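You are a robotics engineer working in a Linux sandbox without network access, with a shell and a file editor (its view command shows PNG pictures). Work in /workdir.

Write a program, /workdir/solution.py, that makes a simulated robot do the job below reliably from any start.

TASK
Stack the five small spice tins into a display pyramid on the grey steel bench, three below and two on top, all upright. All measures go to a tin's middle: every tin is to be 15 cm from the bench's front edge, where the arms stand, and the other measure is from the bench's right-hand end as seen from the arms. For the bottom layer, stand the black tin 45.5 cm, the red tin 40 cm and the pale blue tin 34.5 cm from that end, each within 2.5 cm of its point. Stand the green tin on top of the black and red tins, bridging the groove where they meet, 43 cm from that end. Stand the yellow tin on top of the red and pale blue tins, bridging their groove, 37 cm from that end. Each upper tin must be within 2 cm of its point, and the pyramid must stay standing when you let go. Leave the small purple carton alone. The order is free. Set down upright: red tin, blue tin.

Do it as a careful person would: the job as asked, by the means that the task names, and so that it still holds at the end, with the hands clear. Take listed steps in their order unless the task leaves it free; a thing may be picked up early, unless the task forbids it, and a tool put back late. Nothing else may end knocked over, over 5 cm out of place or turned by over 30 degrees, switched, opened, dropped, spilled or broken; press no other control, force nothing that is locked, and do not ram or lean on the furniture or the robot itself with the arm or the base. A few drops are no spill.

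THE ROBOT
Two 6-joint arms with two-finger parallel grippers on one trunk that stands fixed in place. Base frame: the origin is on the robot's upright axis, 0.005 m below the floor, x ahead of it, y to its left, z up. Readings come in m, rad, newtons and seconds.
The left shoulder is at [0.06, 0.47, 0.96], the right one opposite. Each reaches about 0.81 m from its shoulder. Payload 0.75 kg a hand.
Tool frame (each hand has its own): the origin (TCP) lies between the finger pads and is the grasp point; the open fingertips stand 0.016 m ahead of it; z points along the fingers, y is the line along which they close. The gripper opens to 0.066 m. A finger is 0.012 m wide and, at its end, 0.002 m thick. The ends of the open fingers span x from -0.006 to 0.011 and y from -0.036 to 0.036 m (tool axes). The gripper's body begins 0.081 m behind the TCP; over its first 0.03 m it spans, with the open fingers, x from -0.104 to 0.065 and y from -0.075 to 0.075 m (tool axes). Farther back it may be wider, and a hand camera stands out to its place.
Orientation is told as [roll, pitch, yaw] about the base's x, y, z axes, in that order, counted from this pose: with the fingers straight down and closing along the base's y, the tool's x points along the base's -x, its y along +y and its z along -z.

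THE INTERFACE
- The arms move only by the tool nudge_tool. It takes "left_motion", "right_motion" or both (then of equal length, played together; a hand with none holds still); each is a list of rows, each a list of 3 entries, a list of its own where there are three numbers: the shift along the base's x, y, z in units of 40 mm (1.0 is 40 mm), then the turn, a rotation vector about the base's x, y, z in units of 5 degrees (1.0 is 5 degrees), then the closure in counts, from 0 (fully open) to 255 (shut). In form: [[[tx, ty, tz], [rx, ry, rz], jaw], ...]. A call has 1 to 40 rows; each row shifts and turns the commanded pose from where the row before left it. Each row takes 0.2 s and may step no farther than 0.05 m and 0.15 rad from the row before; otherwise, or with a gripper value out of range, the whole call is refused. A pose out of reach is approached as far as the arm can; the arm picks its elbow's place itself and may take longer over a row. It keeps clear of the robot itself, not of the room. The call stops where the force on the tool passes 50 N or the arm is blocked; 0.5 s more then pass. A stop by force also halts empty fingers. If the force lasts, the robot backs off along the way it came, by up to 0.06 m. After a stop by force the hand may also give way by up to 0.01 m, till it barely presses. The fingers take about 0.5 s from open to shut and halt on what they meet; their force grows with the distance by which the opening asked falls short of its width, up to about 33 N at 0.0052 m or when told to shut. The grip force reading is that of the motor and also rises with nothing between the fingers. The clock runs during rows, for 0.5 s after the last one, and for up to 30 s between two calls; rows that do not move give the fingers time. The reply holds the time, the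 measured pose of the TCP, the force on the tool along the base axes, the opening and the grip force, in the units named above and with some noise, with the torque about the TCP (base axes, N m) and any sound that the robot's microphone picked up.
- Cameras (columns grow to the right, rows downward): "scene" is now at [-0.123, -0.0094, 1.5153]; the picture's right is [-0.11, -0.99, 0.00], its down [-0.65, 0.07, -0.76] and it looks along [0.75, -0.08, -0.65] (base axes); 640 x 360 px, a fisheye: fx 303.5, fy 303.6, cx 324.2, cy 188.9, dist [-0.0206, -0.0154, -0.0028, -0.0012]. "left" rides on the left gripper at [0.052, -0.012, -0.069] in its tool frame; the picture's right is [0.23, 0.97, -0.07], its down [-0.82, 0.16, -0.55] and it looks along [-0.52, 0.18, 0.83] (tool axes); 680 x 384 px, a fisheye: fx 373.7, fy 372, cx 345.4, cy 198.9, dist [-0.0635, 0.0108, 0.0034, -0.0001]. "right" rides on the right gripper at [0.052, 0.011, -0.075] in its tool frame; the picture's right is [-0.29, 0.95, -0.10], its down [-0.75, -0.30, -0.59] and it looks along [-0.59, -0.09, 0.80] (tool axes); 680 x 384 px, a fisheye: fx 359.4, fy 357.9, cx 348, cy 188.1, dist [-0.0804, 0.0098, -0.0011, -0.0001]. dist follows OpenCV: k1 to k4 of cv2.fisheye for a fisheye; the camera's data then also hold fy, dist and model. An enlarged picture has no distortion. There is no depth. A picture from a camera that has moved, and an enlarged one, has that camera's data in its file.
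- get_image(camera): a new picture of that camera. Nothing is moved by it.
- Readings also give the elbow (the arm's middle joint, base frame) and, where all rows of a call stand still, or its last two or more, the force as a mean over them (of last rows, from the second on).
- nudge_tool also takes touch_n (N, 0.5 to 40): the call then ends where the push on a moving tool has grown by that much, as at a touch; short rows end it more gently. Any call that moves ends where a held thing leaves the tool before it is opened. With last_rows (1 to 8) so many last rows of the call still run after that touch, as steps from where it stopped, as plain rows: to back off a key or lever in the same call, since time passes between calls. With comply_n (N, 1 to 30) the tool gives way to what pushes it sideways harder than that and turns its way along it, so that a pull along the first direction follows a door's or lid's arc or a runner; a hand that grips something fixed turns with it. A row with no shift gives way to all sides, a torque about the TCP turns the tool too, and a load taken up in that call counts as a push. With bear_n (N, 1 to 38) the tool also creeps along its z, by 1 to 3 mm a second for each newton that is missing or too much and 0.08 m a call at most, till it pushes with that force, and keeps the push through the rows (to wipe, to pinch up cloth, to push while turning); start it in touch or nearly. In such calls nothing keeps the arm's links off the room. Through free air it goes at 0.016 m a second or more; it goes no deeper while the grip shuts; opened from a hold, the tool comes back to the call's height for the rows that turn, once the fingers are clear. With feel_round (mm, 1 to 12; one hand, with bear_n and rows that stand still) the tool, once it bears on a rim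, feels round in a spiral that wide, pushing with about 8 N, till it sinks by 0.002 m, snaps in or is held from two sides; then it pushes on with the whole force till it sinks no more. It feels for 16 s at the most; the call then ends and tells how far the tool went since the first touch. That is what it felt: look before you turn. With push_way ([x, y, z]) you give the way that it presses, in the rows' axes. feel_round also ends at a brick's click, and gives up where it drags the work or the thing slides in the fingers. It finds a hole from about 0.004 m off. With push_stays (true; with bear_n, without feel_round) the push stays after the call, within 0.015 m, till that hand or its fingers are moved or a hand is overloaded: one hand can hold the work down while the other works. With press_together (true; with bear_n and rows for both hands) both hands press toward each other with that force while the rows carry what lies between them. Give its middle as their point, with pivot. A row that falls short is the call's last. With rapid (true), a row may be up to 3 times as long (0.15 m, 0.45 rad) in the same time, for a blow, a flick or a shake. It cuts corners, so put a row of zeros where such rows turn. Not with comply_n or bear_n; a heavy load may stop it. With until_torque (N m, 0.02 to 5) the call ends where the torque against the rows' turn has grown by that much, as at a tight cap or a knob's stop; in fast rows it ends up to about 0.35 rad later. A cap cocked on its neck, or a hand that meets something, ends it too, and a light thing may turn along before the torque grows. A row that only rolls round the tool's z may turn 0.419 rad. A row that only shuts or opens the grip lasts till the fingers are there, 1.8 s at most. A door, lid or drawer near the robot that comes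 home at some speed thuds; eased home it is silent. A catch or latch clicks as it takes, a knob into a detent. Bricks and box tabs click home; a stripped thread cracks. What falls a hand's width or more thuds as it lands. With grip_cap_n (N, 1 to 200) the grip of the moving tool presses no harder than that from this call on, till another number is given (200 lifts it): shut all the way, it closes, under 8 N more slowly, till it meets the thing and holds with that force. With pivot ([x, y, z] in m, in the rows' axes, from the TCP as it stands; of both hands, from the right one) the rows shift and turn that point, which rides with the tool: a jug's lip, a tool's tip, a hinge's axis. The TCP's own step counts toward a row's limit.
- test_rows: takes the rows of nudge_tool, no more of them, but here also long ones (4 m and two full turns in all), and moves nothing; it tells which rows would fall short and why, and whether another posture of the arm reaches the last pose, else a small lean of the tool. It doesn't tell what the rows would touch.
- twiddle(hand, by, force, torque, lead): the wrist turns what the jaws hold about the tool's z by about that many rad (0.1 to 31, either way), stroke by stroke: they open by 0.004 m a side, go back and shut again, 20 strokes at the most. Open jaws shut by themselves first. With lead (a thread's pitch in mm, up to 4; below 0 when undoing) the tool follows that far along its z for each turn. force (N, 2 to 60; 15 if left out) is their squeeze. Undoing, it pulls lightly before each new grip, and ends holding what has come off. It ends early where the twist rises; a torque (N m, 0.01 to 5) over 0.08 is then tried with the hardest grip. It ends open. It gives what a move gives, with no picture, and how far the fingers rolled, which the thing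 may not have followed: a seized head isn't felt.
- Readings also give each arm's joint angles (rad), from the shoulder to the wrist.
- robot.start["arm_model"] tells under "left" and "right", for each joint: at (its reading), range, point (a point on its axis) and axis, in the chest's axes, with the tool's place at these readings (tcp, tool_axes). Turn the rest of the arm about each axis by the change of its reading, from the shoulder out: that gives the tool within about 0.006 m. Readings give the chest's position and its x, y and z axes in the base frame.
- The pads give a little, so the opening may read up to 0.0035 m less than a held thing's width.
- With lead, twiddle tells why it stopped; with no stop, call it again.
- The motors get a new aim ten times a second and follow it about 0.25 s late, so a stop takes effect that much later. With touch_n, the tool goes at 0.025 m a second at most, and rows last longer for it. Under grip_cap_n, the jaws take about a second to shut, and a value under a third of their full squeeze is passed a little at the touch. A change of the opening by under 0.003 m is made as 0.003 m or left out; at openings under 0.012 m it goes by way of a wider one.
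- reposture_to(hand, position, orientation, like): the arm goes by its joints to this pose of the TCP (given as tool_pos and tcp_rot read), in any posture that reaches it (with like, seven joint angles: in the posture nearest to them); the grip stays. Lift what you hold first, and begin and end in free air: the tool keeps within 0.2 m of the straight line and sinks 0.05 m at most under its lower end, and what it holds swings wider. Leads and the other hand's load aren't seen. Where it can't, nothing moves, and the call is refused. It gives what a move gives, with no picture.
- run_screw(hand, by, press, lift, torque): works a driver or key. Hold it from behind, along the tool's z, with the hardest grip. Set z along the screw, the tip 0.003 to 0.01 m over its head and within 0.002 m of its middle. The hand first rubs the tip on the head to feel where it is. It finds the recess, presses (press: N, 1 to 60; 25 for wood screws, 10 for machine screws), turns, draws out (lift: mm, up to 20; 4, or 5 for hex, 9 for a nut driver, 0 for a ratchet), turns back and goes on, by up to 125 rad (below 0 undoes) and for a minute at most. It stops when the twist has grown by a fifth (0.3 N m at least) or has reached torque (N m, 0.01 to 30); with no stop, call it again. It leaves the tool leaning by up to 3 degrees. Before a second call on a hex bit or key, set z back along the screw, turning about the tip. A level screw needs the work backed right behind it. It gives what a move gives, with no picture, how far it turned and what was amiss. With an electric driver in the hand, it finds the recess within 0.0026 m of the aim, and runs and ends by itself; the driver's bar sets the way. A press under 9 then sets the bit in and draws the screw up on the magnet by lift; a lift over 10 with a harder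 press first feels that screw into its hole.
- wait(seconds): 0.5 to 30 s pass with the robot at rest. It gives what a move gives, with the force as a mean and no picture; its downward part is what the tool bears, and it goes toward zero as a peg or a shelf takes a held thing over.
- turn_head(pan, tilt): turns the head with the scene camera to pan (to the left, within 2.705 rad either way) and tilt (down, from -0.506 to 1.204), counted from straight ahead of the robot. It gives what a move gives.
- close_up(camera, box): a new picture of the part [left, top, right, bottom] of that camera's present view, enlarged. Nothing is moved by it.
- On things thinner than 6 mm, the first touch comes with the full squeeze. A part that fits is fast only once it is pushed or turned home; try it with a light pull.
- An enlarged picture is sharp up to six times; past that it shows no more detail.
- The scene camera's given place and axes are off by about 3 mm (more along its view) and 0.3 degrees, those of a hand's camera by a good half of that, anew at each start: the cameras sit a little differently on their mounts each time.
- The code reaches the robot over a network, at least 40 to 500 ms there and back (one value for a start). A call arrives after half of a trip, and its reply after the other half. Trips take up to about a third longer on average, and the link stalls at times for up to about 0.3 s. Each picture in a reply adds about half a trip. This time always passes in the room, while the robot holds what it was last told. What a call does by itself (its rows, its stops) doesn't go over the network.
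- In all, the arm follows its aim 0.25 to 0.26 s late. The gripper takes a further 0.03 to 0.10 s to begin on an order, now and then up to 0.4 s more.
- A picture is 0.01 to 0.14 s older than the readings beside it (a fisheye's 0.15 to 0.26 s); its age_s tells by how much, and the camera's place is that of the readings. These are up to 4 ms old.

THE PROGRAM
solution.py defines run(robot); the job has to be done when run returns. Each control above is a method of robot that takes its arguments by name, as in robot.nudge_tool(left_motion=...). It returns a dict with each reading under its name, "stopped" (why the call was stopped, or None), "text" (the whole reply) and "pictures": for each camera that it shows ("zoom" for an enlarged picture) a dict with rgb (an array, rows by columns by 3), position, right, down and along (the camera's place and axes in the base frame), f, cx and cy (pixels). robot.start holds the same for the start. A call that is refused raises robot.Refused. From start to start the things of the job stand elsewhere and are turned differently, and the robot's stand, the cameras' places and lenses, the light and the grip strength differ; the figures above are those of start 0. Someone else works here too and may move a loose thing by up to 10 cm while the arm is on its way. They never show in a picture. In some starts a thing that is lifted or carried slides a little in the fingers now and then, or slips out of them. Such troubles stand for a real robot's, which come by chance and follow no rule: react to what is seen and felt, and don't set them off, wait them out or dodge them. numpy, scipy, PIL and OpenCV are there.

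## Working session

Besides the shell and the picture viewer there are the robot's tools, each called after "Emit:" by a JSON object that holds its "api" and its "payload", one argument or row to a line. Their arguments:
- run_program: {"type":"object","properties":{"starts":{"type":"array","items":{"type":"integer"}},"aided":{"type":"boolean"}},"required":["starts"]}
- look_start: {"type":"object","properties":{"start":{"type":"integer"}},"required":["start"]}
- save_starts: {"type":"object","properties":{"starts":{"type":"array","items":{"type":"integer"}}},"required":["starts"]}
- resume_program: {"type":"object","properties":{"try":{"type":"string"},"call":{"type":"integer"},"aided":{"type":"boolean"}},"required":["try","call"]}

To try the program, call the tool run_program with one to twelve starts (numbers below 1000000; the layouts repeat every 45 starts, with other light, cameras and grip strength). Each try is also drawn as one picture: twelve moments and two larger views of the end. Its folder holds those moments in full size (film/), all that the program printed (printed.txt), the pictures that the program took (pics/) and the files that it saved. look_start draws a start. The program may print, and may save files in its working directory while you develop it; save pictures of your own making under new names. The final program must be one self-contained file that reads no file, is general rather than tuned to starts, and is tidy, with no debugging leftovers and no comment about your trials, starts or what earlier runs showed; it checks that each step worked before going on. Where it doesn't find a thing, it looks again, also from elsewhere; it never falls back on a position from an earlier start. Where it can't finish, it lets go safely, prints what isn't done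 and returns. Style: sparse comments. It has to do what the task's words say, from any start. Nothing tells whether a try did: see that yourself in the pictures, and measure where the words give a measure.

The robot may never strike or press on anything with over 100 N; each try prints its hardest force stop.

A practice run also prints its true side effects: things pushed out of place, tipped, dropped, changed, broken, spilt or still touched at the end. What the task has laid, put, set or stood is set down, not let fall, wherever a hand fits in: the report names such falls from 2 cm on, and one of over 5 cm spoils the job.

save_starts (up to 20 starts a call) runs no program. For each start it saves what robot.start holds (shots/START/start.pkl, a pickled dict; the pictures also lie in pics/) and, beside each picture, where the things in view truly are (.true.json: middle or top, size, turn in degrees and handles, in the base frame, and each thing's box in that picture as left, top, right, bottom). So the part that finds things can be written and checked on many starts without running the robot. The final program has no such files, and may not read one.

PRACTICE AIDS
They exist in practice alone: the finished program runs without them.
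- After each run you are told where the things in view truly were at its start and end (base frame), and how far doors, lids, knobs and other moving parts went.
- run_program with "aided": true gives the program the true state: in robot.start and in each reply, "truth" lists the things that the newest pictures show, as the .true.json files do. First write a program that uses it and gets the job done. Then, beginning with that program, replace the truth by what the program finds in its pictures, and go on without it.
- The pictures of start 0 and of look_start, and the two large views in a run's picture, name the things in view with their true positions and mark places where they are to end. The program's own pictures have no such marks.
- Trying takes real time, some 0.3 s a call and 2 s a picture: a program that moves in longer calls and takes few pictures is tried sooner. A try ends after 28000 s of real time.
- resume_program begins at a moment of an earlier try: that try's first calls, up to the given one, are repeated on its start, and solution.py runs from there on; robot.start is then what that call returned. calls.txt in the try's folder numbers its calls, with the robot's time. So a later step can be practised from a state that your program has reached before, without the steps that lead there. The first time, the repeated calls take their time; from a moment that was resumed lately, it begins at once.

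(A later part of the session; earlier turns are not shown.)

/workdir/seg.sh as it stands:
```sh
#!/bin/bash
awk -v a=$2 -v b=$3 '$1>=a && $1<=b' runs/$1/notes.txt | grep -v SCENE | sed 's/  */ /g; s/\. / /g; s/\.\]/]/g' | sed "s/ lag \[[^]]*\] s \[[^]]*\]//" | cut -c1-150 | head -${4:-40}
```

```bash
cd /workdir && ./seg.sh 018_start34 95 118 10; grep -h "miss" runs/01[78]*/notes.txt | sed 's/  */ /g; s/\[ /[/g' | awk '{for(i=1;i<=NF;i++) if($i=="miss"){z=$(i+3); gsub(/\]/,"",z); if(z+0<-11.5) print}}' | sed 's/\. / /g; s/\.\]/]/g; s/ lag \[[^]]*\]//' | cut -c1-90 | head -14
```

```text
100 l [ 240 697 1120] [26 17] miss [-3.5 -6.9 16.7] sp178 F [-3 -8 -8] [0.511, -0.092, 0.933] 0
100 surprise 1.3 [ 1.4 -1.5 -0.4 -0.1 0.2 0 ]
100 PLAN red right to [399 150] [0 0 1] pick [53 30] put [106 30] cost 6.1 cpu 27
111 MOVED blue [0.43, -0.173, 0.933] [0.441, -0.245, 0.933] 0
111 r [ 401 -17 1011] [53 29] miss [-0.8 -2.5 -9.4] sp78 F [-14 -18 -6] [0.444, 0.043, 0.933] 0
111 FIT ahead red 0.66 moved [-0 -0.1 -0.6] [-0.1 0.6 0 ] vs truth [ 3 1.6 -2.6]
111 surprise 0.3 [ 0 0.1 0.4 -0.6 -0.1 0 ]
115 r [447 45 985] [53 30] miss [ 0.6 -0.6 5.4] sp21 F [18 23 6] [0.444, 0.043, 0.933] 0
115 FIT last red 0.67 moved [-1.7 0.8 0.2] [-0.3 0.5 0 ] vs truth [ 1.3 2.5 -1.8]
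341 r [467 4 932] [49 25] miss [0.4 -0.3 -15.3] s [1 -1] sp41 F [4 3 6] [0.463, 0.005, 0.9
140 r [489 9 943] [48 30] miss [-0.2 -0.3 -12.5] s [-1 -1] sp46 F [3 3 6] [0.482, 0.002, 0
70 l [475 41 949] [-76 25] miss [-2.5 -2 -12.4] s [-0.5 -1 ] sp50 F [4 -5 6] [0.475, 0.042
420 l [474 -12 1014] [-49 30] miss [-0.6 0.9 -12.2] s [-0.4 -1 ] sp16 F [-20 23 -10] [0.47
552 r [478 -13 943] [28 25] miss [1.1 -0.2 -14.3] s [0.7 -1 ] sp43 F [-7 -9 1] [0.477, -0.
452 r [478 50 943] [51 35] miss [-0.6 1.2 -16.9] s [1 -1] sp36 F [5 6 7] [0.475, 0.048, 0.
417 r [482 10 937] [49 30] miss [2.3 -1.5 -11.7] s [-0.7 -1 ] sp41 F [5 5 6] [0.483, 0.01,
```

```bash
cd /workdir && cat src/g_job.py | sed -n '1,400p' | grep -v "#DEV"
```

```text
# ---------------------------------------------------------------- the job

HEAD_POSES = ((-0.1, 0.72), (-0.3, 0.66), (0.15, 0.8))
USUAL_BENCH_HEIGHT, USUAL_RADIUS = 0.9, 0.023  # first guesses; both are measured before anything is touched


def succeeds(step, *arguments):
    try:
        step(*arguments)
    except Trouble as trouble:
        print("Trouble:", trouble)
        return False
    return True


class Job:
    def __init__(self, robot):
        self.robot = robot
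        self.calibration = Calibration(np.array(robot.start["pictures"]["scene"]["position"]))
        self.arms = [Arm(robot, side, self.calibration) for side in ("left", "right")]
        self.wide = self.bench = self.scene = self.last_put = self.waiting = None
        self.radius = USUAL_RADIUS
        self.expected, self.prints = {}, {}
        self.puts = dict.fromkeys(PYRAMID, 0)
        self.not_set_down, self.failed_poses = set(), []

    # Looking

    def face(self, pan, tilt):
        self.robot.turn_head(pan=pan, tilt=tilt)
        self.robot.wait(seconds=0.5)
        self.wide = View(self.robot.get_image(camera="scene")["pictures"]["scene"])
        self.calibration.eye = self.wide.position

    def close_up(self, points):
        height, width = self.wide.frame.shape
        pixels = np.clip(self.wide.project(np.array(points)), 0, [width, height])
        box = np.r_[pixels.min(0), pixels.max(0)].round().astype(int).tolist()
        return View(self.robot.close_up(camera="scene", box=box)["pictures"]["zoom"])

    def locate_bench(self):
        for head in HEAD_POSES:
            self.face(*head)
            views = [self.close_up([(x, y, USUAL_BENCH_HEIGHT) for x in (0.33, 0.78) for y in span])
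                     for span in ((-0.75, -0.3), (-0.42, 0.1), (0.02, 0.56))]
            self.bench = find_bench(views, USUAL_BENCH_HEIGHT)
            if self.bench:
                return
        raise Trouble("the bench's edges are not to be seen")

    def survey(self, size_doubt=0.0):
        for head in (None, *HEAD_POSES[1:], HEAD_POSES[0]):
            if head:
                self.face(*head)
            views = [self.close_up([self.bench.point(middle + side, depth) + rise * UP for side in (-0.17, 0.17)
                                    for depth, rise in ((0.0, 0.0), (0.28, 0.08))])
                     for middle in (0.15, 0.42, 0.69, 0.96)]
            self.scene = Scene(views, self.bench, self.radius, list(self.expected.values()), self.prints, size_doubt)
            if self.scene.complete:
                break
        else:
            self.search_from_above()
        self.expected.update(self.scene.tins)
        if self.last_put:
            (name, target, *sighting), self.last_put = self.last_put, None
            tin = self.scene.tins.get(name)
            if tin and tin.upright and tin.apart(target) < 0.02:
                self.calibration.observe(*sighting, tin)

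    def search_from_above(self):
        """Look for missing tins with the hand cameras, which see behind the others."""
        for from_end in (0.3, 0.5, 0.7, 0.9):
            place = self.scene.standing_at(from_end, 0.2)
            arm = min(self.arms, key=lambda arm: np.linalg.norm(place.centre - arm.shoulder))
            pose = arm.reachable(np.array([*(place.centre + 0.16 * UP), arm.bearing(place.centre), 0.0]))
            if not self.scene.complete and succeeds(self.go, arm, pose):
                self.scene.find_tins([arm.view()], [])
            self.park(arm)

    def sight(self, arm, name, guess, limit):
        view = arm.view()
        seen = max((tin_ahead(view, guess, doubt) for doubt in (0.015, 0.05)), key=lambda tin: tin.score)
        shown = outline(view, guess.centre, guess.axis, guess.radius)[2].sum()
        if seen.score < 0.36 * min(shown / FULL_OUTLINE, 1) or np.linalg.norm(seen.centre - guess.centre) > limit:
            raise Trouble(f"the {name} tin is not where it was")
        return seen

    def inspect(self, arm, name, pose):
        """Where a hand camera sees a tin from a pose; this also teaches the calibration."""
        mapped = self.scene.tins[name]
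        self.go(arm, pose)
        seen = arm.in_tool(self.sight(arm, name, mapped, 0.035))
        self.calibration.observe(arm, arm.reading(), seen, mapped)
        return arm.on_map(seen)

    def sight_twice(self, arm):
        tins = self.scene.tins
        name = min(tins, key=lambda name: np.linalg.norm(tins[name].centre - arm.shoulder))
        tins[name].radius = self.radius
        for offset in (-0.5, 0.5):
            self.inspect(arm, name, viewpoint(arm, tins[name], arm.bearing(tins[name].centre) + offset, 0.4, 0.1))

    def measure(self):
        """Find the bench, the tins' size and, with the hand cameras, the bench's true height."""
        for arm in self.arms:
            self.park(arm)
        self.locate_bench()
        self.survey(size_doubt=0.0008)
        if not self.scene.tins:
            raise Trouble("no tin is to be seen")
        self.radius = float(np.median([tin.radius for tin in self.scene.tins.values()]))
        for arm in self.arms:
            self.calibration.trust_fingertips(arm, arm.working_pose())
        sighted = []
        for arm in self.arms * 3:
            if arm not in sighted and self.scene.tins:
                if succeeds(self.sight_twice, arm):
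                    sighted.append(arm)
                self.park(arm)
                if arm not in sighted:
                    self.survey()
        if not sighted:
            raise Trouble("the bench's height could not be measured")
        scale, eye = self.calibration.take_scale(), self.wide.position
        self.bench = replace(self.bench, corner=eye + scale * (self.bench.corner - eye))
        self.radius *= scale
        self.expected = {}

    # Handling

    def go(self, arm, pose):
        arm.move(*route(self.scene, arm, pose, self.scene.obstacles()), rest=3)

    def park(self, arm):
        """Swing an empty hand out of the scene camera's way."""
        yaw = 0.9 * np.sign(arm.shoulder[1])
        pose = np.array([*(arm.shoulder + 0.29 * heading(yaw) + 0.16 * UP), yaw / 2, 0.3])
        ahead = np.array([*(arm.shoulder + (0.28, 0, 0.16)), 0, 0.3])
        for _ in range(3):
            corners = [ahead] if arm.bearing(arm.pose[:3]) * yaw < 0 else [pose]
            if self.scene:
                corners = route(self.scene, arm, corners[0], self.scene.obstacles())
            if np.linalg.norm(arm.pose[:3] - pose[:3]) < 0.02 or succeeds(arm.move, *corners, pose):
                return
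        raise Trouble(f"the {arm.side} arm is blocked")

    def check_held(self, arm):
        """Update where the held tin sits in the fingers; tells how far it had moved."""
        view, guess = arm.view(), arm.on_map(arm.held)
        seen = tin_in_hand(view, guess, arm.tool()[1])
        if seen.score < 0.36:
            return 0.0
        arm.held = arm.in_tool(seen)
        return seen.apart(guess)

    def pick(self, transfer):
        arm, name = transfer.arm, transfer.name
        mapped = self.scene.tins[name]
        seen = self.inspect(arm, name, viewpoint(arm, mapped, *transfer.pick[3:]))
        pose = shifted(transfer.pick, seen.centre - mapped.centre)
        above = arm.reachable(shifted(pose, FINGER_LIFT * UP))
        arm.move(shifted(above, 0.02 * UP), above, pace=0.025)
        arm.settle(0.003, 0.008)
        self.sight(arm, name, seen, 0.01)
        arm.move(pose, pace=0.012)
        arm.settle(0.0025, 0.003)
        arm.grip(SHUT)
        if abs(arm.gap() + 0.0015 - 2 * self.radius) > 0.005:
            raise Trouble(f"the fingers have not closed on the {name} tin")
        held = arm.in_tool(seen)
        arm.held = replace(held, centre=held.centre * [1, 0, 1], axis=unit(held.axis * [1, 0, 1]))
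        self.not_set_down.add(name)
        arm.move(above, pace=0.015)
        arm.settle(0.008, 0.006)
        if self.check_held(arm) > 0.02:
            self.put_straight_down(transfer)
            raise Trouble(f"the {name} tin has slid too far for a safe grip")

    def putting_pose(self, transfer):
        """The planned pose, corrected for how the tin sits in the fingers."""
        held, pose = transfer.arm.held, transfer.put.copy()
        wanted = transfer.target.axis @ tool_axes(pose)
        pose[4] += turn_between(wanted * [1, 0, 1], held.axis * [1, 0, 1])[1]
        pose[:3] = transfer.target.centre - tool_axes(pose) @ held.centre
        return pose

    def carry(self, transfer):
        """Bring the held tin to just above its target, coming in from the side that is free."""
        arm, target = transfer.arm, transfer.target
        obstacles = self.scene.obstacles(transfer.name)
        beside = [unit(target.centre - thing.centre) for thing in obstacles if thing.beside(target, 0.025)]
        arrival = 0.075 * UP if len(beside) > 1 else 0.038 * UP + 0.018 * sum(beside, np.zeros(3)) * [1, 1, 0]
        goal = arm.reachable(shifted(self.putting_pose(transfer), arrival))
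        arm.move(*route(self.scene, arm, goal, obstacles), pace=0.03)
        arm.settle(0.003, 0.012)
        self.check_held(arm)
        arm.move(shifted(self.putting_pose(transfer), (arrival[2] - 0.008) * UP), pace=0.01)
        for _ in range(3):
            arm.move(shifted(self.putting_pose(transfer), 0.01 * UP), pace=0.007)
            if self.check_held(arm) < 0.0025:
                break
        arm.settle()

    def touch_down(self, transfer, pose):
        """Lower until the tool no longer follows because the tin is borne."""
        arm, heights = transfer.arm, []
        for height in np.arange(arm.pose[2] - pose[2] - 0.007, -0.03, -0.003):
            arm.move(shifted(pose, height * UP), pace=0.004)
            heights.append(arm.tool()[0][2] - pose[2])
            steps = 3 if heights[-1] < 0.004 else 5
            if len(heights) >= steps and heights[-steps] - heights[-1] < 0.0015:
                self.not_set_down.discard(transfer.name)
                self.last_put = transfer.name, transfer.target, arm, arm.reading(), arm.held
                self.scene.tins[transfer.name], arm.held = arm.on_map(arm.held), None
                return
        raise Trouble("nothing bears the tin")

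    def put(self, transfer):
        self.carry(transfer)
        self.touch_down(transfer, self.putting_pose(transfer))
        self.expected[transfer.name] = transfer.target

    def put_nearby(self, transfer):
        """Set the held tin down where it came from, where it was going or on a free spot, whichever is handiest."""
        arm, name = transfer.arm, transfer.name
        self.check_held(arm)
        tin = arm.on_map(arm.held)
        planner = Planner(self.scene, [arm], 0.003, self.failed_poses)
        k = np.abs(wrapped(GRIP_ANGLES - np.arctan2(-arm.held.axis[0], -arm.held.axis[2]))).argmin()
        options = []
        for spot, cost in ((self.scene.tins[name], 0), (transfer.target, 0), *planner.free_spots(name)):
            costs, poses = planner.grips(arm, spot, (name,))
            options.append(replace(transfer, target=spot, put=poses[k], cost=cost + costs[k] + 40 * spot.apart(tin)))
        if not cheapest(options):
            raise Trouble("no place for the tin is within reach")
        foot = tin.rims()[:, 2].min() - self.bench.corner[2]
        arm.move(arm.reachable(shifted(arm.measured_pose(), max(0.035 - foot, 0.01) * UP)), pace=0.012)
        self.put(cheapest(options))

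    def put_straight_down(self, transfer):
        arm = transfer.arm
        arm.move(arm.measured_pose())
        foot = arm.on_map(arm.held).rims()[:, 2].min() - self.bench.corner[2]
        self.touch_down(transfer, shifted(arm.pose, -foot * UP))

    def let_go(self, arm):
        arm.held = None
        arm.grip(OPEN)
        clear = arm.pose.copy()
        clear[2] = arm.tool()[0][2] + FINGER_LIFT + 0.02
        arm.move(arm.reachable(clear), pace=0.015)
        succeeds(arm.settle, 0.01, 0.01)

    def perform(self, transfer):
        """Whatever happens, this ends with the tin out of the hand and the hand parked."""
        arm = transfer.arm
        if not succeeds(self.pick, transfer):
            self.failed_poses.append(transfer.pick)
        elif not succeeds(self.put, transfer) and arm.held:
            self.failed_poses.append(transfer.put)
        for remedy in (self.put_nearby, self.put_nearby, self.put_straight_down, self.put_straight_down):
            if arm.held:
                succeeds(remedy, transfer)
        if not any(succeeds(self.let_go, arm) for _ in range(3)):
            raise Trouble(f"the {arm.side} hand does not come clear")
        self.park(arm)

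    # Deciding

    def target(self, name):
        """Where a tin belongs: on its point, kept off its neighbours, or over the groove beneath it."""
        from_end, beneath = PYRAMID[name]
        tins = self.scene.tins
        target = self.scene.standing_at(from_end, FROM_FRONT, len(beneath) // 2)
        if beneath:
            groove = np.mean([tins[other].centre for other in beneath], axis=0) + target.height * UP
            target.centre = groove + np.clip(target.centre - groove, -0.0015, 0.0015)
        for other, tin in tins.items():
            offset = target.centre - tin.centre
            if other != name and abs(offset[2]) < 0.01 and self.miss(other) < 0.02:
                target.centre += unit(offset) * max(2 * self.radius + 0.006 - np.linalg.norm(offset), 0)
        return target

    def miss(self, name):
        """How far a tin is from the point that the task names."""
        from_end, beneath = PYRAMID[name]
        tin = self.scene.tins.get(name)
        if not tin or not tin.upright:
            return np.inf
        return np.linalg.norm(tin.centre - self.scene.standing_at(from_end, FROM_FRONT, len(beneath) // 2).centre)

    def placed(self, name):
        beneath = PYRAMID[name][1]
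        if name in self.not_set_down or self.miss(name) > 0.016 or not all(self.placed(other) for other in beneath):
            return False
        loaded = any(name in below and self.miss(other) < 0.03 for other, (_, below) in PYRAMID.items())
        off = np.linalg.norm(self.scene.tins[name].centre - self.target(name).centre)
        return loaded or off < (0.006 if self.puts[name] < 2 else 0.011)

    def next_transfer(self):
        """Fallen tins come first, then one for which room has just been made, then the building order."""
        tins = self.scene.tins
        placed = set(filter(self.placed, tins))
        loose = [name for name in PYRAMID if name in tins and name not in placed]
        ready = [name for name in loose if tins[name].upright and placed.issuperset(PYRAMID[name][1])]
        urgent = [name for name in loose if not tins[name].upright] + [name for name in loose if name == self.waiting]
        for name in dict.fromkeys(urgent + ready):
            target = self.target(name) if name in ready else None
            for movable, margin in product((set(loose), set(tins)), (0.008, 0.003)):
                planner = Planner(self.scene, self.arms, margin, self.failed_poses, placed)
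                transfer = planner.next_transfer(name, target, movable)
                if transfer:
                    self.puts[name] += transfer.target is target
                    self.waiting = name if transfer.name != name else None
                    return transfer
        return None

    def build(self):
        self.measure()
        self.survey()
        for _ in range(26):
            transfer = self.next_transfer()
            if not transfer:
                return
            self.perform(transfer)
            self.survey()

    def report(self):
        undone = [name for name in PYRAMID if not (self.scene and self.placed(name))]
        if undone:
            print("Not done: these tins are not in their places:", ", ".join(undone))
        else:
            print("The pyramid stands. Off their points by:",
                  ", ".join(f"{name} {1000 * self.miss(name):.0f} mm" for name in PYRAMID))


def run(robot):
    job = Job(robot)
    try:
        job.build()
    except (Trouble, robot.Refused) as trouble:
        print("Stopped:", trouble)
    job.report()
```

```bash
cd /workdir && cat > t2.py <<'E'
import re,glob,numpy as np
np.set_printoptions(precision=1,suppress=True,linewidth=200)
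v=lambda k,l:np.array(re.search(k+r' \[([^]]*)\]',l).group(1).split(),float)
P=lambda l:np.array(re.search(r'\[([^]]*)\]',l).group(1).split(),float)
R=[];Q=[]
for f in glob.glob('runs/01[78]*/notes.txt'):
    L=open(f).read().splitlines()
    for i,l in enumerate(L):
        if 'FIT last' in l and ' miss ' in L[i+1]:
            j=i-1
            while ' miss ' in L[j-1]: j-=1
            led=sum(v('miss',x)[2] for x in L[j:i-1])
            R.append((-led,v('miss',L[i-1])[2],*v('miss',L[i+1])))
        if 'FIT held' in l and ' miss ' in L[i-1] and ' miss ' in L[i-2] and 'FIT held' in L[i-3]:
            Q.append((*v('miss',L[i-2]),*v('miss',L[i-1])))
R=np.array(R);Q=np.array(Q)
for a,b in((-30,-8),(-8,-.1),(-.1,.1),(.1,30)):
    m=(R[:,0]>=a)&(R[:,0]<b)
    if m.any(): print(a,b,m.sum(),'desc z',np.percentile(R[m,4],[0,10,50,90,100]),'lat',np.percentile(np.linalg.norm(R[m,2:4],axis=1),[50,90,100]))
print('put',len(Q),np.percentile(Q[:,5],[0,10,50,90,100]),'lat',np.percentile(np.linalg.norm(Q[:,3:5],axis=1),[50,90,100]))
E
python3 t2.py
```

```text
-30 -8 36 desc z [-16.9 -11.5  -8.5  -0.9   0.4] lat [1.4 2.8 3.2]
-8 -0.1 19 desc z [-12.5 -10.5  -3.6  -0.4   1.5] lat [1.4 2.7 4.2]
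-0.1 0.1 111 desc z [-7.4 -5.2 -1.2  3.9  6.6] lat [1.1 2.2 3.4]
0.1 30 1 desc z [5.2 5.2 5.2 5.2 5.2] lat [2.1 2.1 2.1]
put 199 [-7.  -1.5  3.1  7.  14. ] lat [1.7 3.2 4.8]
```

```bash
cd /workdir && ls && wc -l src/*.py && cat src/g_job.py
```

```text
brief.sh
build.py
collect1.py
dev.py
exp1.py
fake.py
mont.py
obs.pkl
off.py
pics
runs
seg.sh
shots
solution.py
solution_dev_backup.py
src
src_013
src_017
start0
stats.py
summ.py
t1.py
t2.py
t_bench.py
t_geom.py
t_grip.py
t_hand.py
t_held.py
t_hyst.py
t_label.py
t_ly.py
t_mc.py
t_model.py
t_obs.py
t_scene.py
t_struct.py
t_var.py
true_end.py
v
x_lay.py
  107 src/a_vision.py
  238 src/b_tins.py
   59 src/c_bench.py
  108 src/d_scene.py
  287 src/e_arm.py
  207 src/f_plan.py
  354 src/g_job.py
   63 src/z_dev.py
 1423 total


# ---------------------------------------------------------------- the job

HEAD_POSES = ((-0.1, 0.72), (-0.3, 0.66), (0.15, 0.8))
USUAL_BENCH_HEIGHT, USUAL_RADIUS = 0.9, 0.023  # first guesses; both are measured before anything is touched


def succeeds(step, *arguments):
    try:
        step(*arguments)
    except Trouble as trouble:
        print("Trouble:", trouble)
        note("TROUBLE", trouble)  #DEV
        return False
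    return True


class Job:
    def __init__(self, robot):
        self.robot = robot
        self.calibration = Calibration(np.array(robot.start["pictures"]["scene"]["position"]))
        self.arms = [Arm(robot, side, self.calibration) for side in ("left", "right")]
        self.wide = self.bench = self.scene = self.last_put = self.waiting = None
        self.radius = USUAL_RADIUS
        self.expected, self.prints = {}, {}
        self.puts = dict.fromkeys(PYRAMID, 0)
        self.not_set_down, self.failed_poses = set(), []

    # Looking

    def face(self, pan, tilt):
        self.robot.turn_head(pan=pan, tilt=tilt)
        self.robot.wait(seconds=0.5)
        self.wide = View(self.robot.get_image(camera="scene")["pictures"]["scene"])
        self.calibration.eye = self.wide.position

    def close_up(self, points):
        height, width = self.wide.frame.shape
        pixels = np.clip(self.wide.project(np.array(points)), 0, [width, height])
        box = np.r_[pixels.min(0), pixels.max(0)].round().astype(int).tolist()
        return View(self.robot.close_up(camera="scene", box=box)["pictures"]["zoom"])

    def locate_bench(self):
        for head in HEAD_POSES:
            self.face(*head)
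            views = [self.close_up([(x, y, USUAL_BENCH_HEIGHT) for x in (0.33, 0.78) for y in span])
                     for span in ((-0.75, -0.3), (-0.42, 0.1), (0.02, 0.56))]
            self.bench = find_bench(views, USUAL_BENCH_HEIGHT)
            if self.bench:
                return
        raise Trouble("the bench's edges are not to be seen")

    def survey(self, size_doubt=0.0):
        for head in (None, *HEAD_POSES[1:], HEAD_POSES[0]):
            if head:
                self.face(*head)
            views = [self.close_up([self.bench.point(middle + side, depth) + rise * UP for side in (-0.17, 0.17)
                                    for depth, rise in ((0.0, 0.0), (0.28, 0.08))])
                     for middle in (0.15, 0.42, 0.69, 0.96)]
            self.scene = Scene(views, self.bench, self.radius, list(self.expected.values()), self.prints, size_doubt)
            check_scene(self)  #DEV
            if self.scene.complete:
                break
        else:
            self.search_from_above()
        self.expected.update(self.scene.tins)
        if self.last_put:
            (name, target, *sighting), self.last_put = self.last_put, None
            tin = self.scene.tins.get(name)
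            if tin and tin.upright and tin.apart(target) < 0.02:
                self.calibration.observe(*sighting, tin)

    def search_from_above(self):
        """Look for missing tins with the hand cameras, which see behind the others."""
        for from_end in (0.3, 0.5, 0.7, 0.9):
            place = self.scene.standing_at(from_end, 0.2)
            arm = min(self.arms, key=lambda arm: np.linalg.norm(place.centre - arm.shoulder))
            pose = arm.reachable(np.array([*(place.centre + 0.16 * UP), arm.bearing(place.centre), 0.0]))
            if not self.scene.complete and succeeds(self.go, arm, pose):
                self.scene.find_tins([arm.view()], [])
                check_scene(self)  #DEV
            self.park(arm)

    def sight(self, arm, name, guess, limit):
        view = arm.view()
        seen = max((tin_ahead(view, guess, doubt) for doubt in (0.015, 0.05)), key=lambda tin: tin.score)
        check_fit("ahead" if limit > 0.02 else "last", name, view, seen, guess)  #DEV
        shown = outline(view, guess.centre, guess.axis, guess.radius)[2].sum()
        if seen.score < 0.36 * min(shown / FULL_OUTLINE, 1) or np.linalg.norm(seen.centre - guess.centre) > limit:
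            raise Trouble(f"the {name} tin is not where it was")
        return seen

    def inspect(self, arm, name, pose):
        """Where a hand camera sees a tin from a pose; this also teaches the calibration."""
        mapped = self.scene.tins[name]
        self.go(arm, pose)
        seen = arm.in_tool(self.sight(arm, name, mapped, 0.035))
        self.calibration.observe(arm, arm.reading(), seen, mapped)
        return arm.on_map(seen)

    def sight_twice(self, arm):
        tins = self.scene.tins
        name = min(tins, key=lambda name: np.linalg.norm(tins[name].centre - arm.shoulder))
        tins[name].radius = self.radius
        for offset in (-0.5, 0.5):
            self.inspect(arm, name, viewpoint(arm, tins[name], arm.bearing(tins[name].centre) + offset, 0.4, 0.1))

    def measure(self):
        """Find the bench, the tins' size and, with the hand cameras, the bench's true height."""
        for arm in self.arms:
            self.park(arm)
        self.locate_bench()
        self.survey(size_doubt=0.0008)
        if not self.scene.tins:
            raise Trouble("no tin is to be seen")
        self.radius = float(np.median([tin.radius for tin in self.scene.tins.values()]))
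        for arm in self.arms:
            self.calibration.trust_fingertips(arm, arm.working_pose())
        sighted = []
        for arm in self.arms * 3:
            if arm not in sighted and self.scene.tins:
                if succeeds(self.sight_twice, arm):
                    sighted.append(arm)
                self.park(arm)
                if arm not in sighted:
                    self.survey()
        if not sighted:
            raise Trouble("the bench's height could not be measured")
        scale, eye = self.calibration.take_scale(), self.wide.position
        self.bench = replace(self.bench, corner=eye + scale * (self.bench.corner - eye))
        self.radius *= scale
        self.expected = {}

    # Handling

    def go(self, arm, pose):
        arm.move(*route(self.scene, arm, pose, self.scene.obstacles()), rest=3)

    def park(self, arm):
        """Swing an empty hand out of the scene camera's way."""
        yaw = 0.9 * np.sign(arm.shoulder[1])
        pose = np.array([*(arm.shoulder + 0.29 * heading(yaw) + 0.16 * UP), yaw / 2, 0.3])
        ahead = np.array([*(arm.shoulder + (0.28, 0, 0.16)), 0, 0.3])
        for _ in range(3):
            corners = [ahead] if arm.bearing(arm.pose[:3]) * yaw < 0 else [pose]
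            if self.scene:
                corners = route(self.scene, arm, corners[0], self.scene.obstacles())
            if np.linalg.norm(arm.pose[:3] - pose[:3]) < 0.02 or succeeds(arm.move, *corners, pose):
                return
        raise Trouble(f"the {arm.side} arm is blocked")

    def check_held(self, arm):
        """Update where the held tin sits in the fingers; tells how far it had moved."""
        view, guess = arm.view(), arm.on_map(arm.held)
        seen = tin_in_hand(view, guess, arm.tool()[1])
        check_fit("held", None, view, seen, guess)  #DEV
        if seen.score < 0.36:
            return 0.0
        arm.held = arm.in_tool(seen)
        return seen.apart(guess)

    def pick(self, transfer):
        arm, name = transfer.arm, transfer.name
        mapped = self.scene.tins[name]
        seen = self.inspect(arm, name, viewpoint(arm, mapped, *transfer.pick[3:]))
        pose = shifted(transfer.pick, seen.centre - mapped.centre)
        above = arm.reachable(shifted(pose, FINGER_LIFT * UP))
        arm.move(shifted(above, 0.02 * UP), above, pace=0.025)
        arm.settle(0.003, 0.008)
        self.sight(arm, name, seen, 0.01)
        arm.move(pose, pace=0.012)
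        arm.settle(0.0025, 0.003)
        arm.grip(SHUT)
        if abs(arm.gap() + 0.0015 - 2 * self.radius) > 0.005:
            raise Trouble(f"the fingers have not closed on the {name} tin")
        held = arm.in_tool(seen)
        arm.held = replace(held, centre=held.centre * [1, 0, 1], axis=unit(held.axis * [1, 0, 1]))
        self.not_set_down.add(name)
        arm.move(above, pace=0.015)
        arm.settle(0.008, 0.006)
        if self.check_held(arm) > 0.02:
            self.put_straight_down(transfer)
            raise Trouble(f"the {name} tin has slid too far for a safe grip")

    def putting_pose(self, transfer):
        """The planned pose, corrected for how the tin sits in the fingers."""
        held, pose = transfer.arm.held, transfer.put.copy()
        wanted = transfer.target.axis @ tool_axes(pose)
        pose[4] += turn_between(wanted * [1, 0, 1], held.axis * [1, 0, 1])[1]
        pose[:3] = transfer.target.centre - tool_axes(pose) @ held.centre
        return pose

    def carry(self, transfer):
        """Bring the held tin to just above its target, coming in from the side that is free."""
        arm, target = transfer.arm, transfer.target
        obstacles = self.scene.obstacles(transfer.name)
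        beside = [unit(target.centre - thing.centre) for thing in obstacles if thing.beside(target, 0.025)]
        arrival = 0.075 * UP if len(beside) > 1 else 0.038 * UP + 0.018 * sum(beside, np.zeros(3)) * [1, 1, 0]
        goal = arm.reachable(shifted(self.putting_pose(transfer), arrival))
        arm.move(*route(self.scene, arm, goal, obstacles), pace=0.03)
        arm.settle(0.003, 0.012)
        self.check_held(arm)
        arm.move(shifted(self.putting_pose(transfer), (arrival[2] - 0.008) * UP), pace=0.01)
        for _ in range(3):
            arm.move(shifted(self.putting_pose(transfer), 0.01 * UP), pace=0.007)
            if self.check_held(arm) < 0.0025:
                break
        arm.settle()

    def touch_down(self, transfer, pose):
        """Lower until the tool no longer follows because the tin is borne."""
        arm, heights = transfer.arm, []
        for height in np.arange(arm.pose[2] - pose[2] - 0.007, -0.03, -0.003):
            arm.move(shifted(pose, height * UP), pace=0.004)
            heights.append(arm.tool()[0][2] - pose[2])
            steps = 3 if heights[-1] < 0.004 else 5
            if len(heights) >= steps and heights[-steps] - heights[-1] < 0.0015:
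                self.not_set_down.discard(transfer.name)
                self.last_put = transfer.name, transfer.target, arm, arm.reading(), arm.held
                self.scene.tins[transfer.name], arm.held = arm.on_map(arm.held), None
                return
        raise Trouble("nothing bears the tin")

    def put(self, transfer):
        self.carry(transfer)
        self.touch_down(transfer, self.putting_pose(transfer))
        self.expected[transfer.name] = transfer.target

    def put_nearby(self, transfer):
        """Set the held tin down where it came from, where it was going or on a free spot, whichever is handiest."""
        arm, name = transfer.arm, transfer.name
        self.check_held(arm)
        tin = arm.on_map(arm.held)
        planner = Planner(self.scene, [arm], 0.003, self.failed_poses)
        k = np.abs(wrapped(GRIP_ANGLES - np.arctan2(-arm.held.axis[0], -arm.held.axis[2]))).argmin()
        options = []
        for spot, cost in ((self.scene.tins[name], 0), (transfer.target, 0), *planner.free_spots(name)):
            costs, poses = planner.grips(arm, spot, (name,))
            options.append(replace(transfer, target=spot, put=poses[k], cost=cost + costs[k] + 40 * spot.apart(tin)))
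        if not cheapest(options):
            raise Trouble("no place for the tin is within reach")
        foot = tin.rims()[:, 2].min() - self.bench.corner[2]
        arm.move(arm.reachable(shifted(arm.measured_pose(), max(0.035 - foot, 0.01) * UP)), pace=0.012)
        self.put(cheapest(options))

    def put_straight_down(self, transfer):
        arm = transfer.arm
        arm.move(arm.measured_pose())
        foot = arm.on_map(arm.held).rims()[:, 2].min() - self.bench.corner[2]
        self.touch_down(transfer, shifted(arm.pose, -foot * UP))

    def let_go(self, arm):
        arm.held = None
        arm.grip(OPEN)
        clear = arm.pose.copy()
        clear[2] = arm.tool()[0][2] + FINGER_LIFT + 0.02
        arm.move(arm.reachable(clear), pace=0.015)
        succeeds(arm.settle, 0.01, 0.01)

    def perform(self, transfer):
        """Whatever happens, this ends with the tin out of the hand and the hand parked."""
        arm = transfer.arm
        if not succeeds(self.pick, transfer):
            self.failed_poses.append(transfer.pick)
        elif not succeeds(self.put, transfer) and arm.held:
            self.failed_poses.append(transfer.put)
        for remedy in (self.put_nearby, self.put_nearby, self.put_straight_down, self.put_straight_down):
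            if arm.held:
                succeeds(remedy, transfer)
        if not any(succeeds(self.let_go, arm) for _ in range(3)):
            raise Trouble(f"the {arm.side} hand does not come clear")
        self.park(arm)

    # Deciding

    def target(self, name):
        """Where a tin belongs: on its point, kept off its neighbours, or over the groove beneath it."""
        from_end, beneath = PYRAMID[name]
        tins = self.scene.tins
        target = self.scene.standing_at(from_end, FROM_FRONT, len(beneath) // 2)
        if beneath:
            groove = np.mean([tins[other].centre for other in beneath], axis=0) + target.height * UP
            target.centre = groove + np.clip(target.centre - groove, -0.0015, 0.0015)
        for other, tin in tins.items():
            offset = target.centre - tin.centre
            if other != name and abs(offset[2]) < 0.01 and self.miss(other) < 0.02:
                target.centre += unit(offset) * max(2 * self.radius + 0.006 - np.linalg.norm(offset), 0)
        return target

    def miss(self, name):
        """How far a tin is from the point that the task names."""
        from_end, beneath = PYRAMID[name]
        tin = self.scene.tins.get(name)
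        if not tin or not tin.upright:
            return np.inf
        return np.linalg.norm(tin.centre - self.scene.standing_at(from_end, FROM_FRONT, len(beneath) // 2).centre)

    def placed(self, name):
        beneath = PYRAMID[name][1]
        if name in self.not_set_down or self.miss(name) > 0.016 or not all(self.placed(other) for other in beneath):
            return False
        loaded = any(name in below and self.miss(other) < 0.03 for other, (_, below) in PYRAMID.items())
        off = np.linalg.norm(self.scene.tins[name].centre - self.target(name).centre)
        return loaded or off < (0.006 if self.puts[name] < 2 else 0.011)

    def next_transfer(self):
        """Fallen tins come first, then one for which room has just been made, then the building order."""
        tins = self.scene.tins
        placed = set(filter(self.placed, tins))
        loose = [name for name in PYRAMID if name in tins and name not in placed]
        ready = [name for name in loose if tins[name].upright and placed.issuperset(PYRAMID[name][1])]
        urgent = [name for name in loose if not tins[name].upright] + [name for name in loose if name == self.waiting]
        for name in dict.fromkeys(urgent + ready):
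            target = self.target(name) if name in ready else None
            for movable, margin in product((set(loose), set(tins)), (0.008, 0.003)):
                planner = Planner(self.scene, self.arms, margin, self.failed_poses, placed)
                transfer = planner.next_transfer(name, target, movable)
                if transfer:
                    self.puts[name] += transfer.target is target
                    self.waiting = name if transfer.name != name else None
                    return transfer
        return None

    def build(self):
        self.measure()
        self.survey()
        for _ in range(26):
            transfer = self.next_transfer()
            if not transfer:
                return
            check_plan(self, transfer)  #DEV
            self.perform(transfer)
            self.survey()

    def report(self):
        undone = [name for name in PYRAMID if not (self.scene and self.placed(name))]
        if undone:
            print("Not done: these tins are not in their places:", ", ".join(undone))
        else:
            print("The pyramid stands. Off their points by:",
                  ", ".join(f"{name} {1000 * self.miss(name):.0f} mm" for name in PYRAMID))


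def run(robot):
    robot = Recorder(robot)  #DEV
    job = Job(robot)
    try:
        job.build()
    except (Trouble, robot.Refused) as trouble:
        print("Stopped:", trouble)
    finally:  #DEV
        robot.save()  #DEV
    job.report()
```

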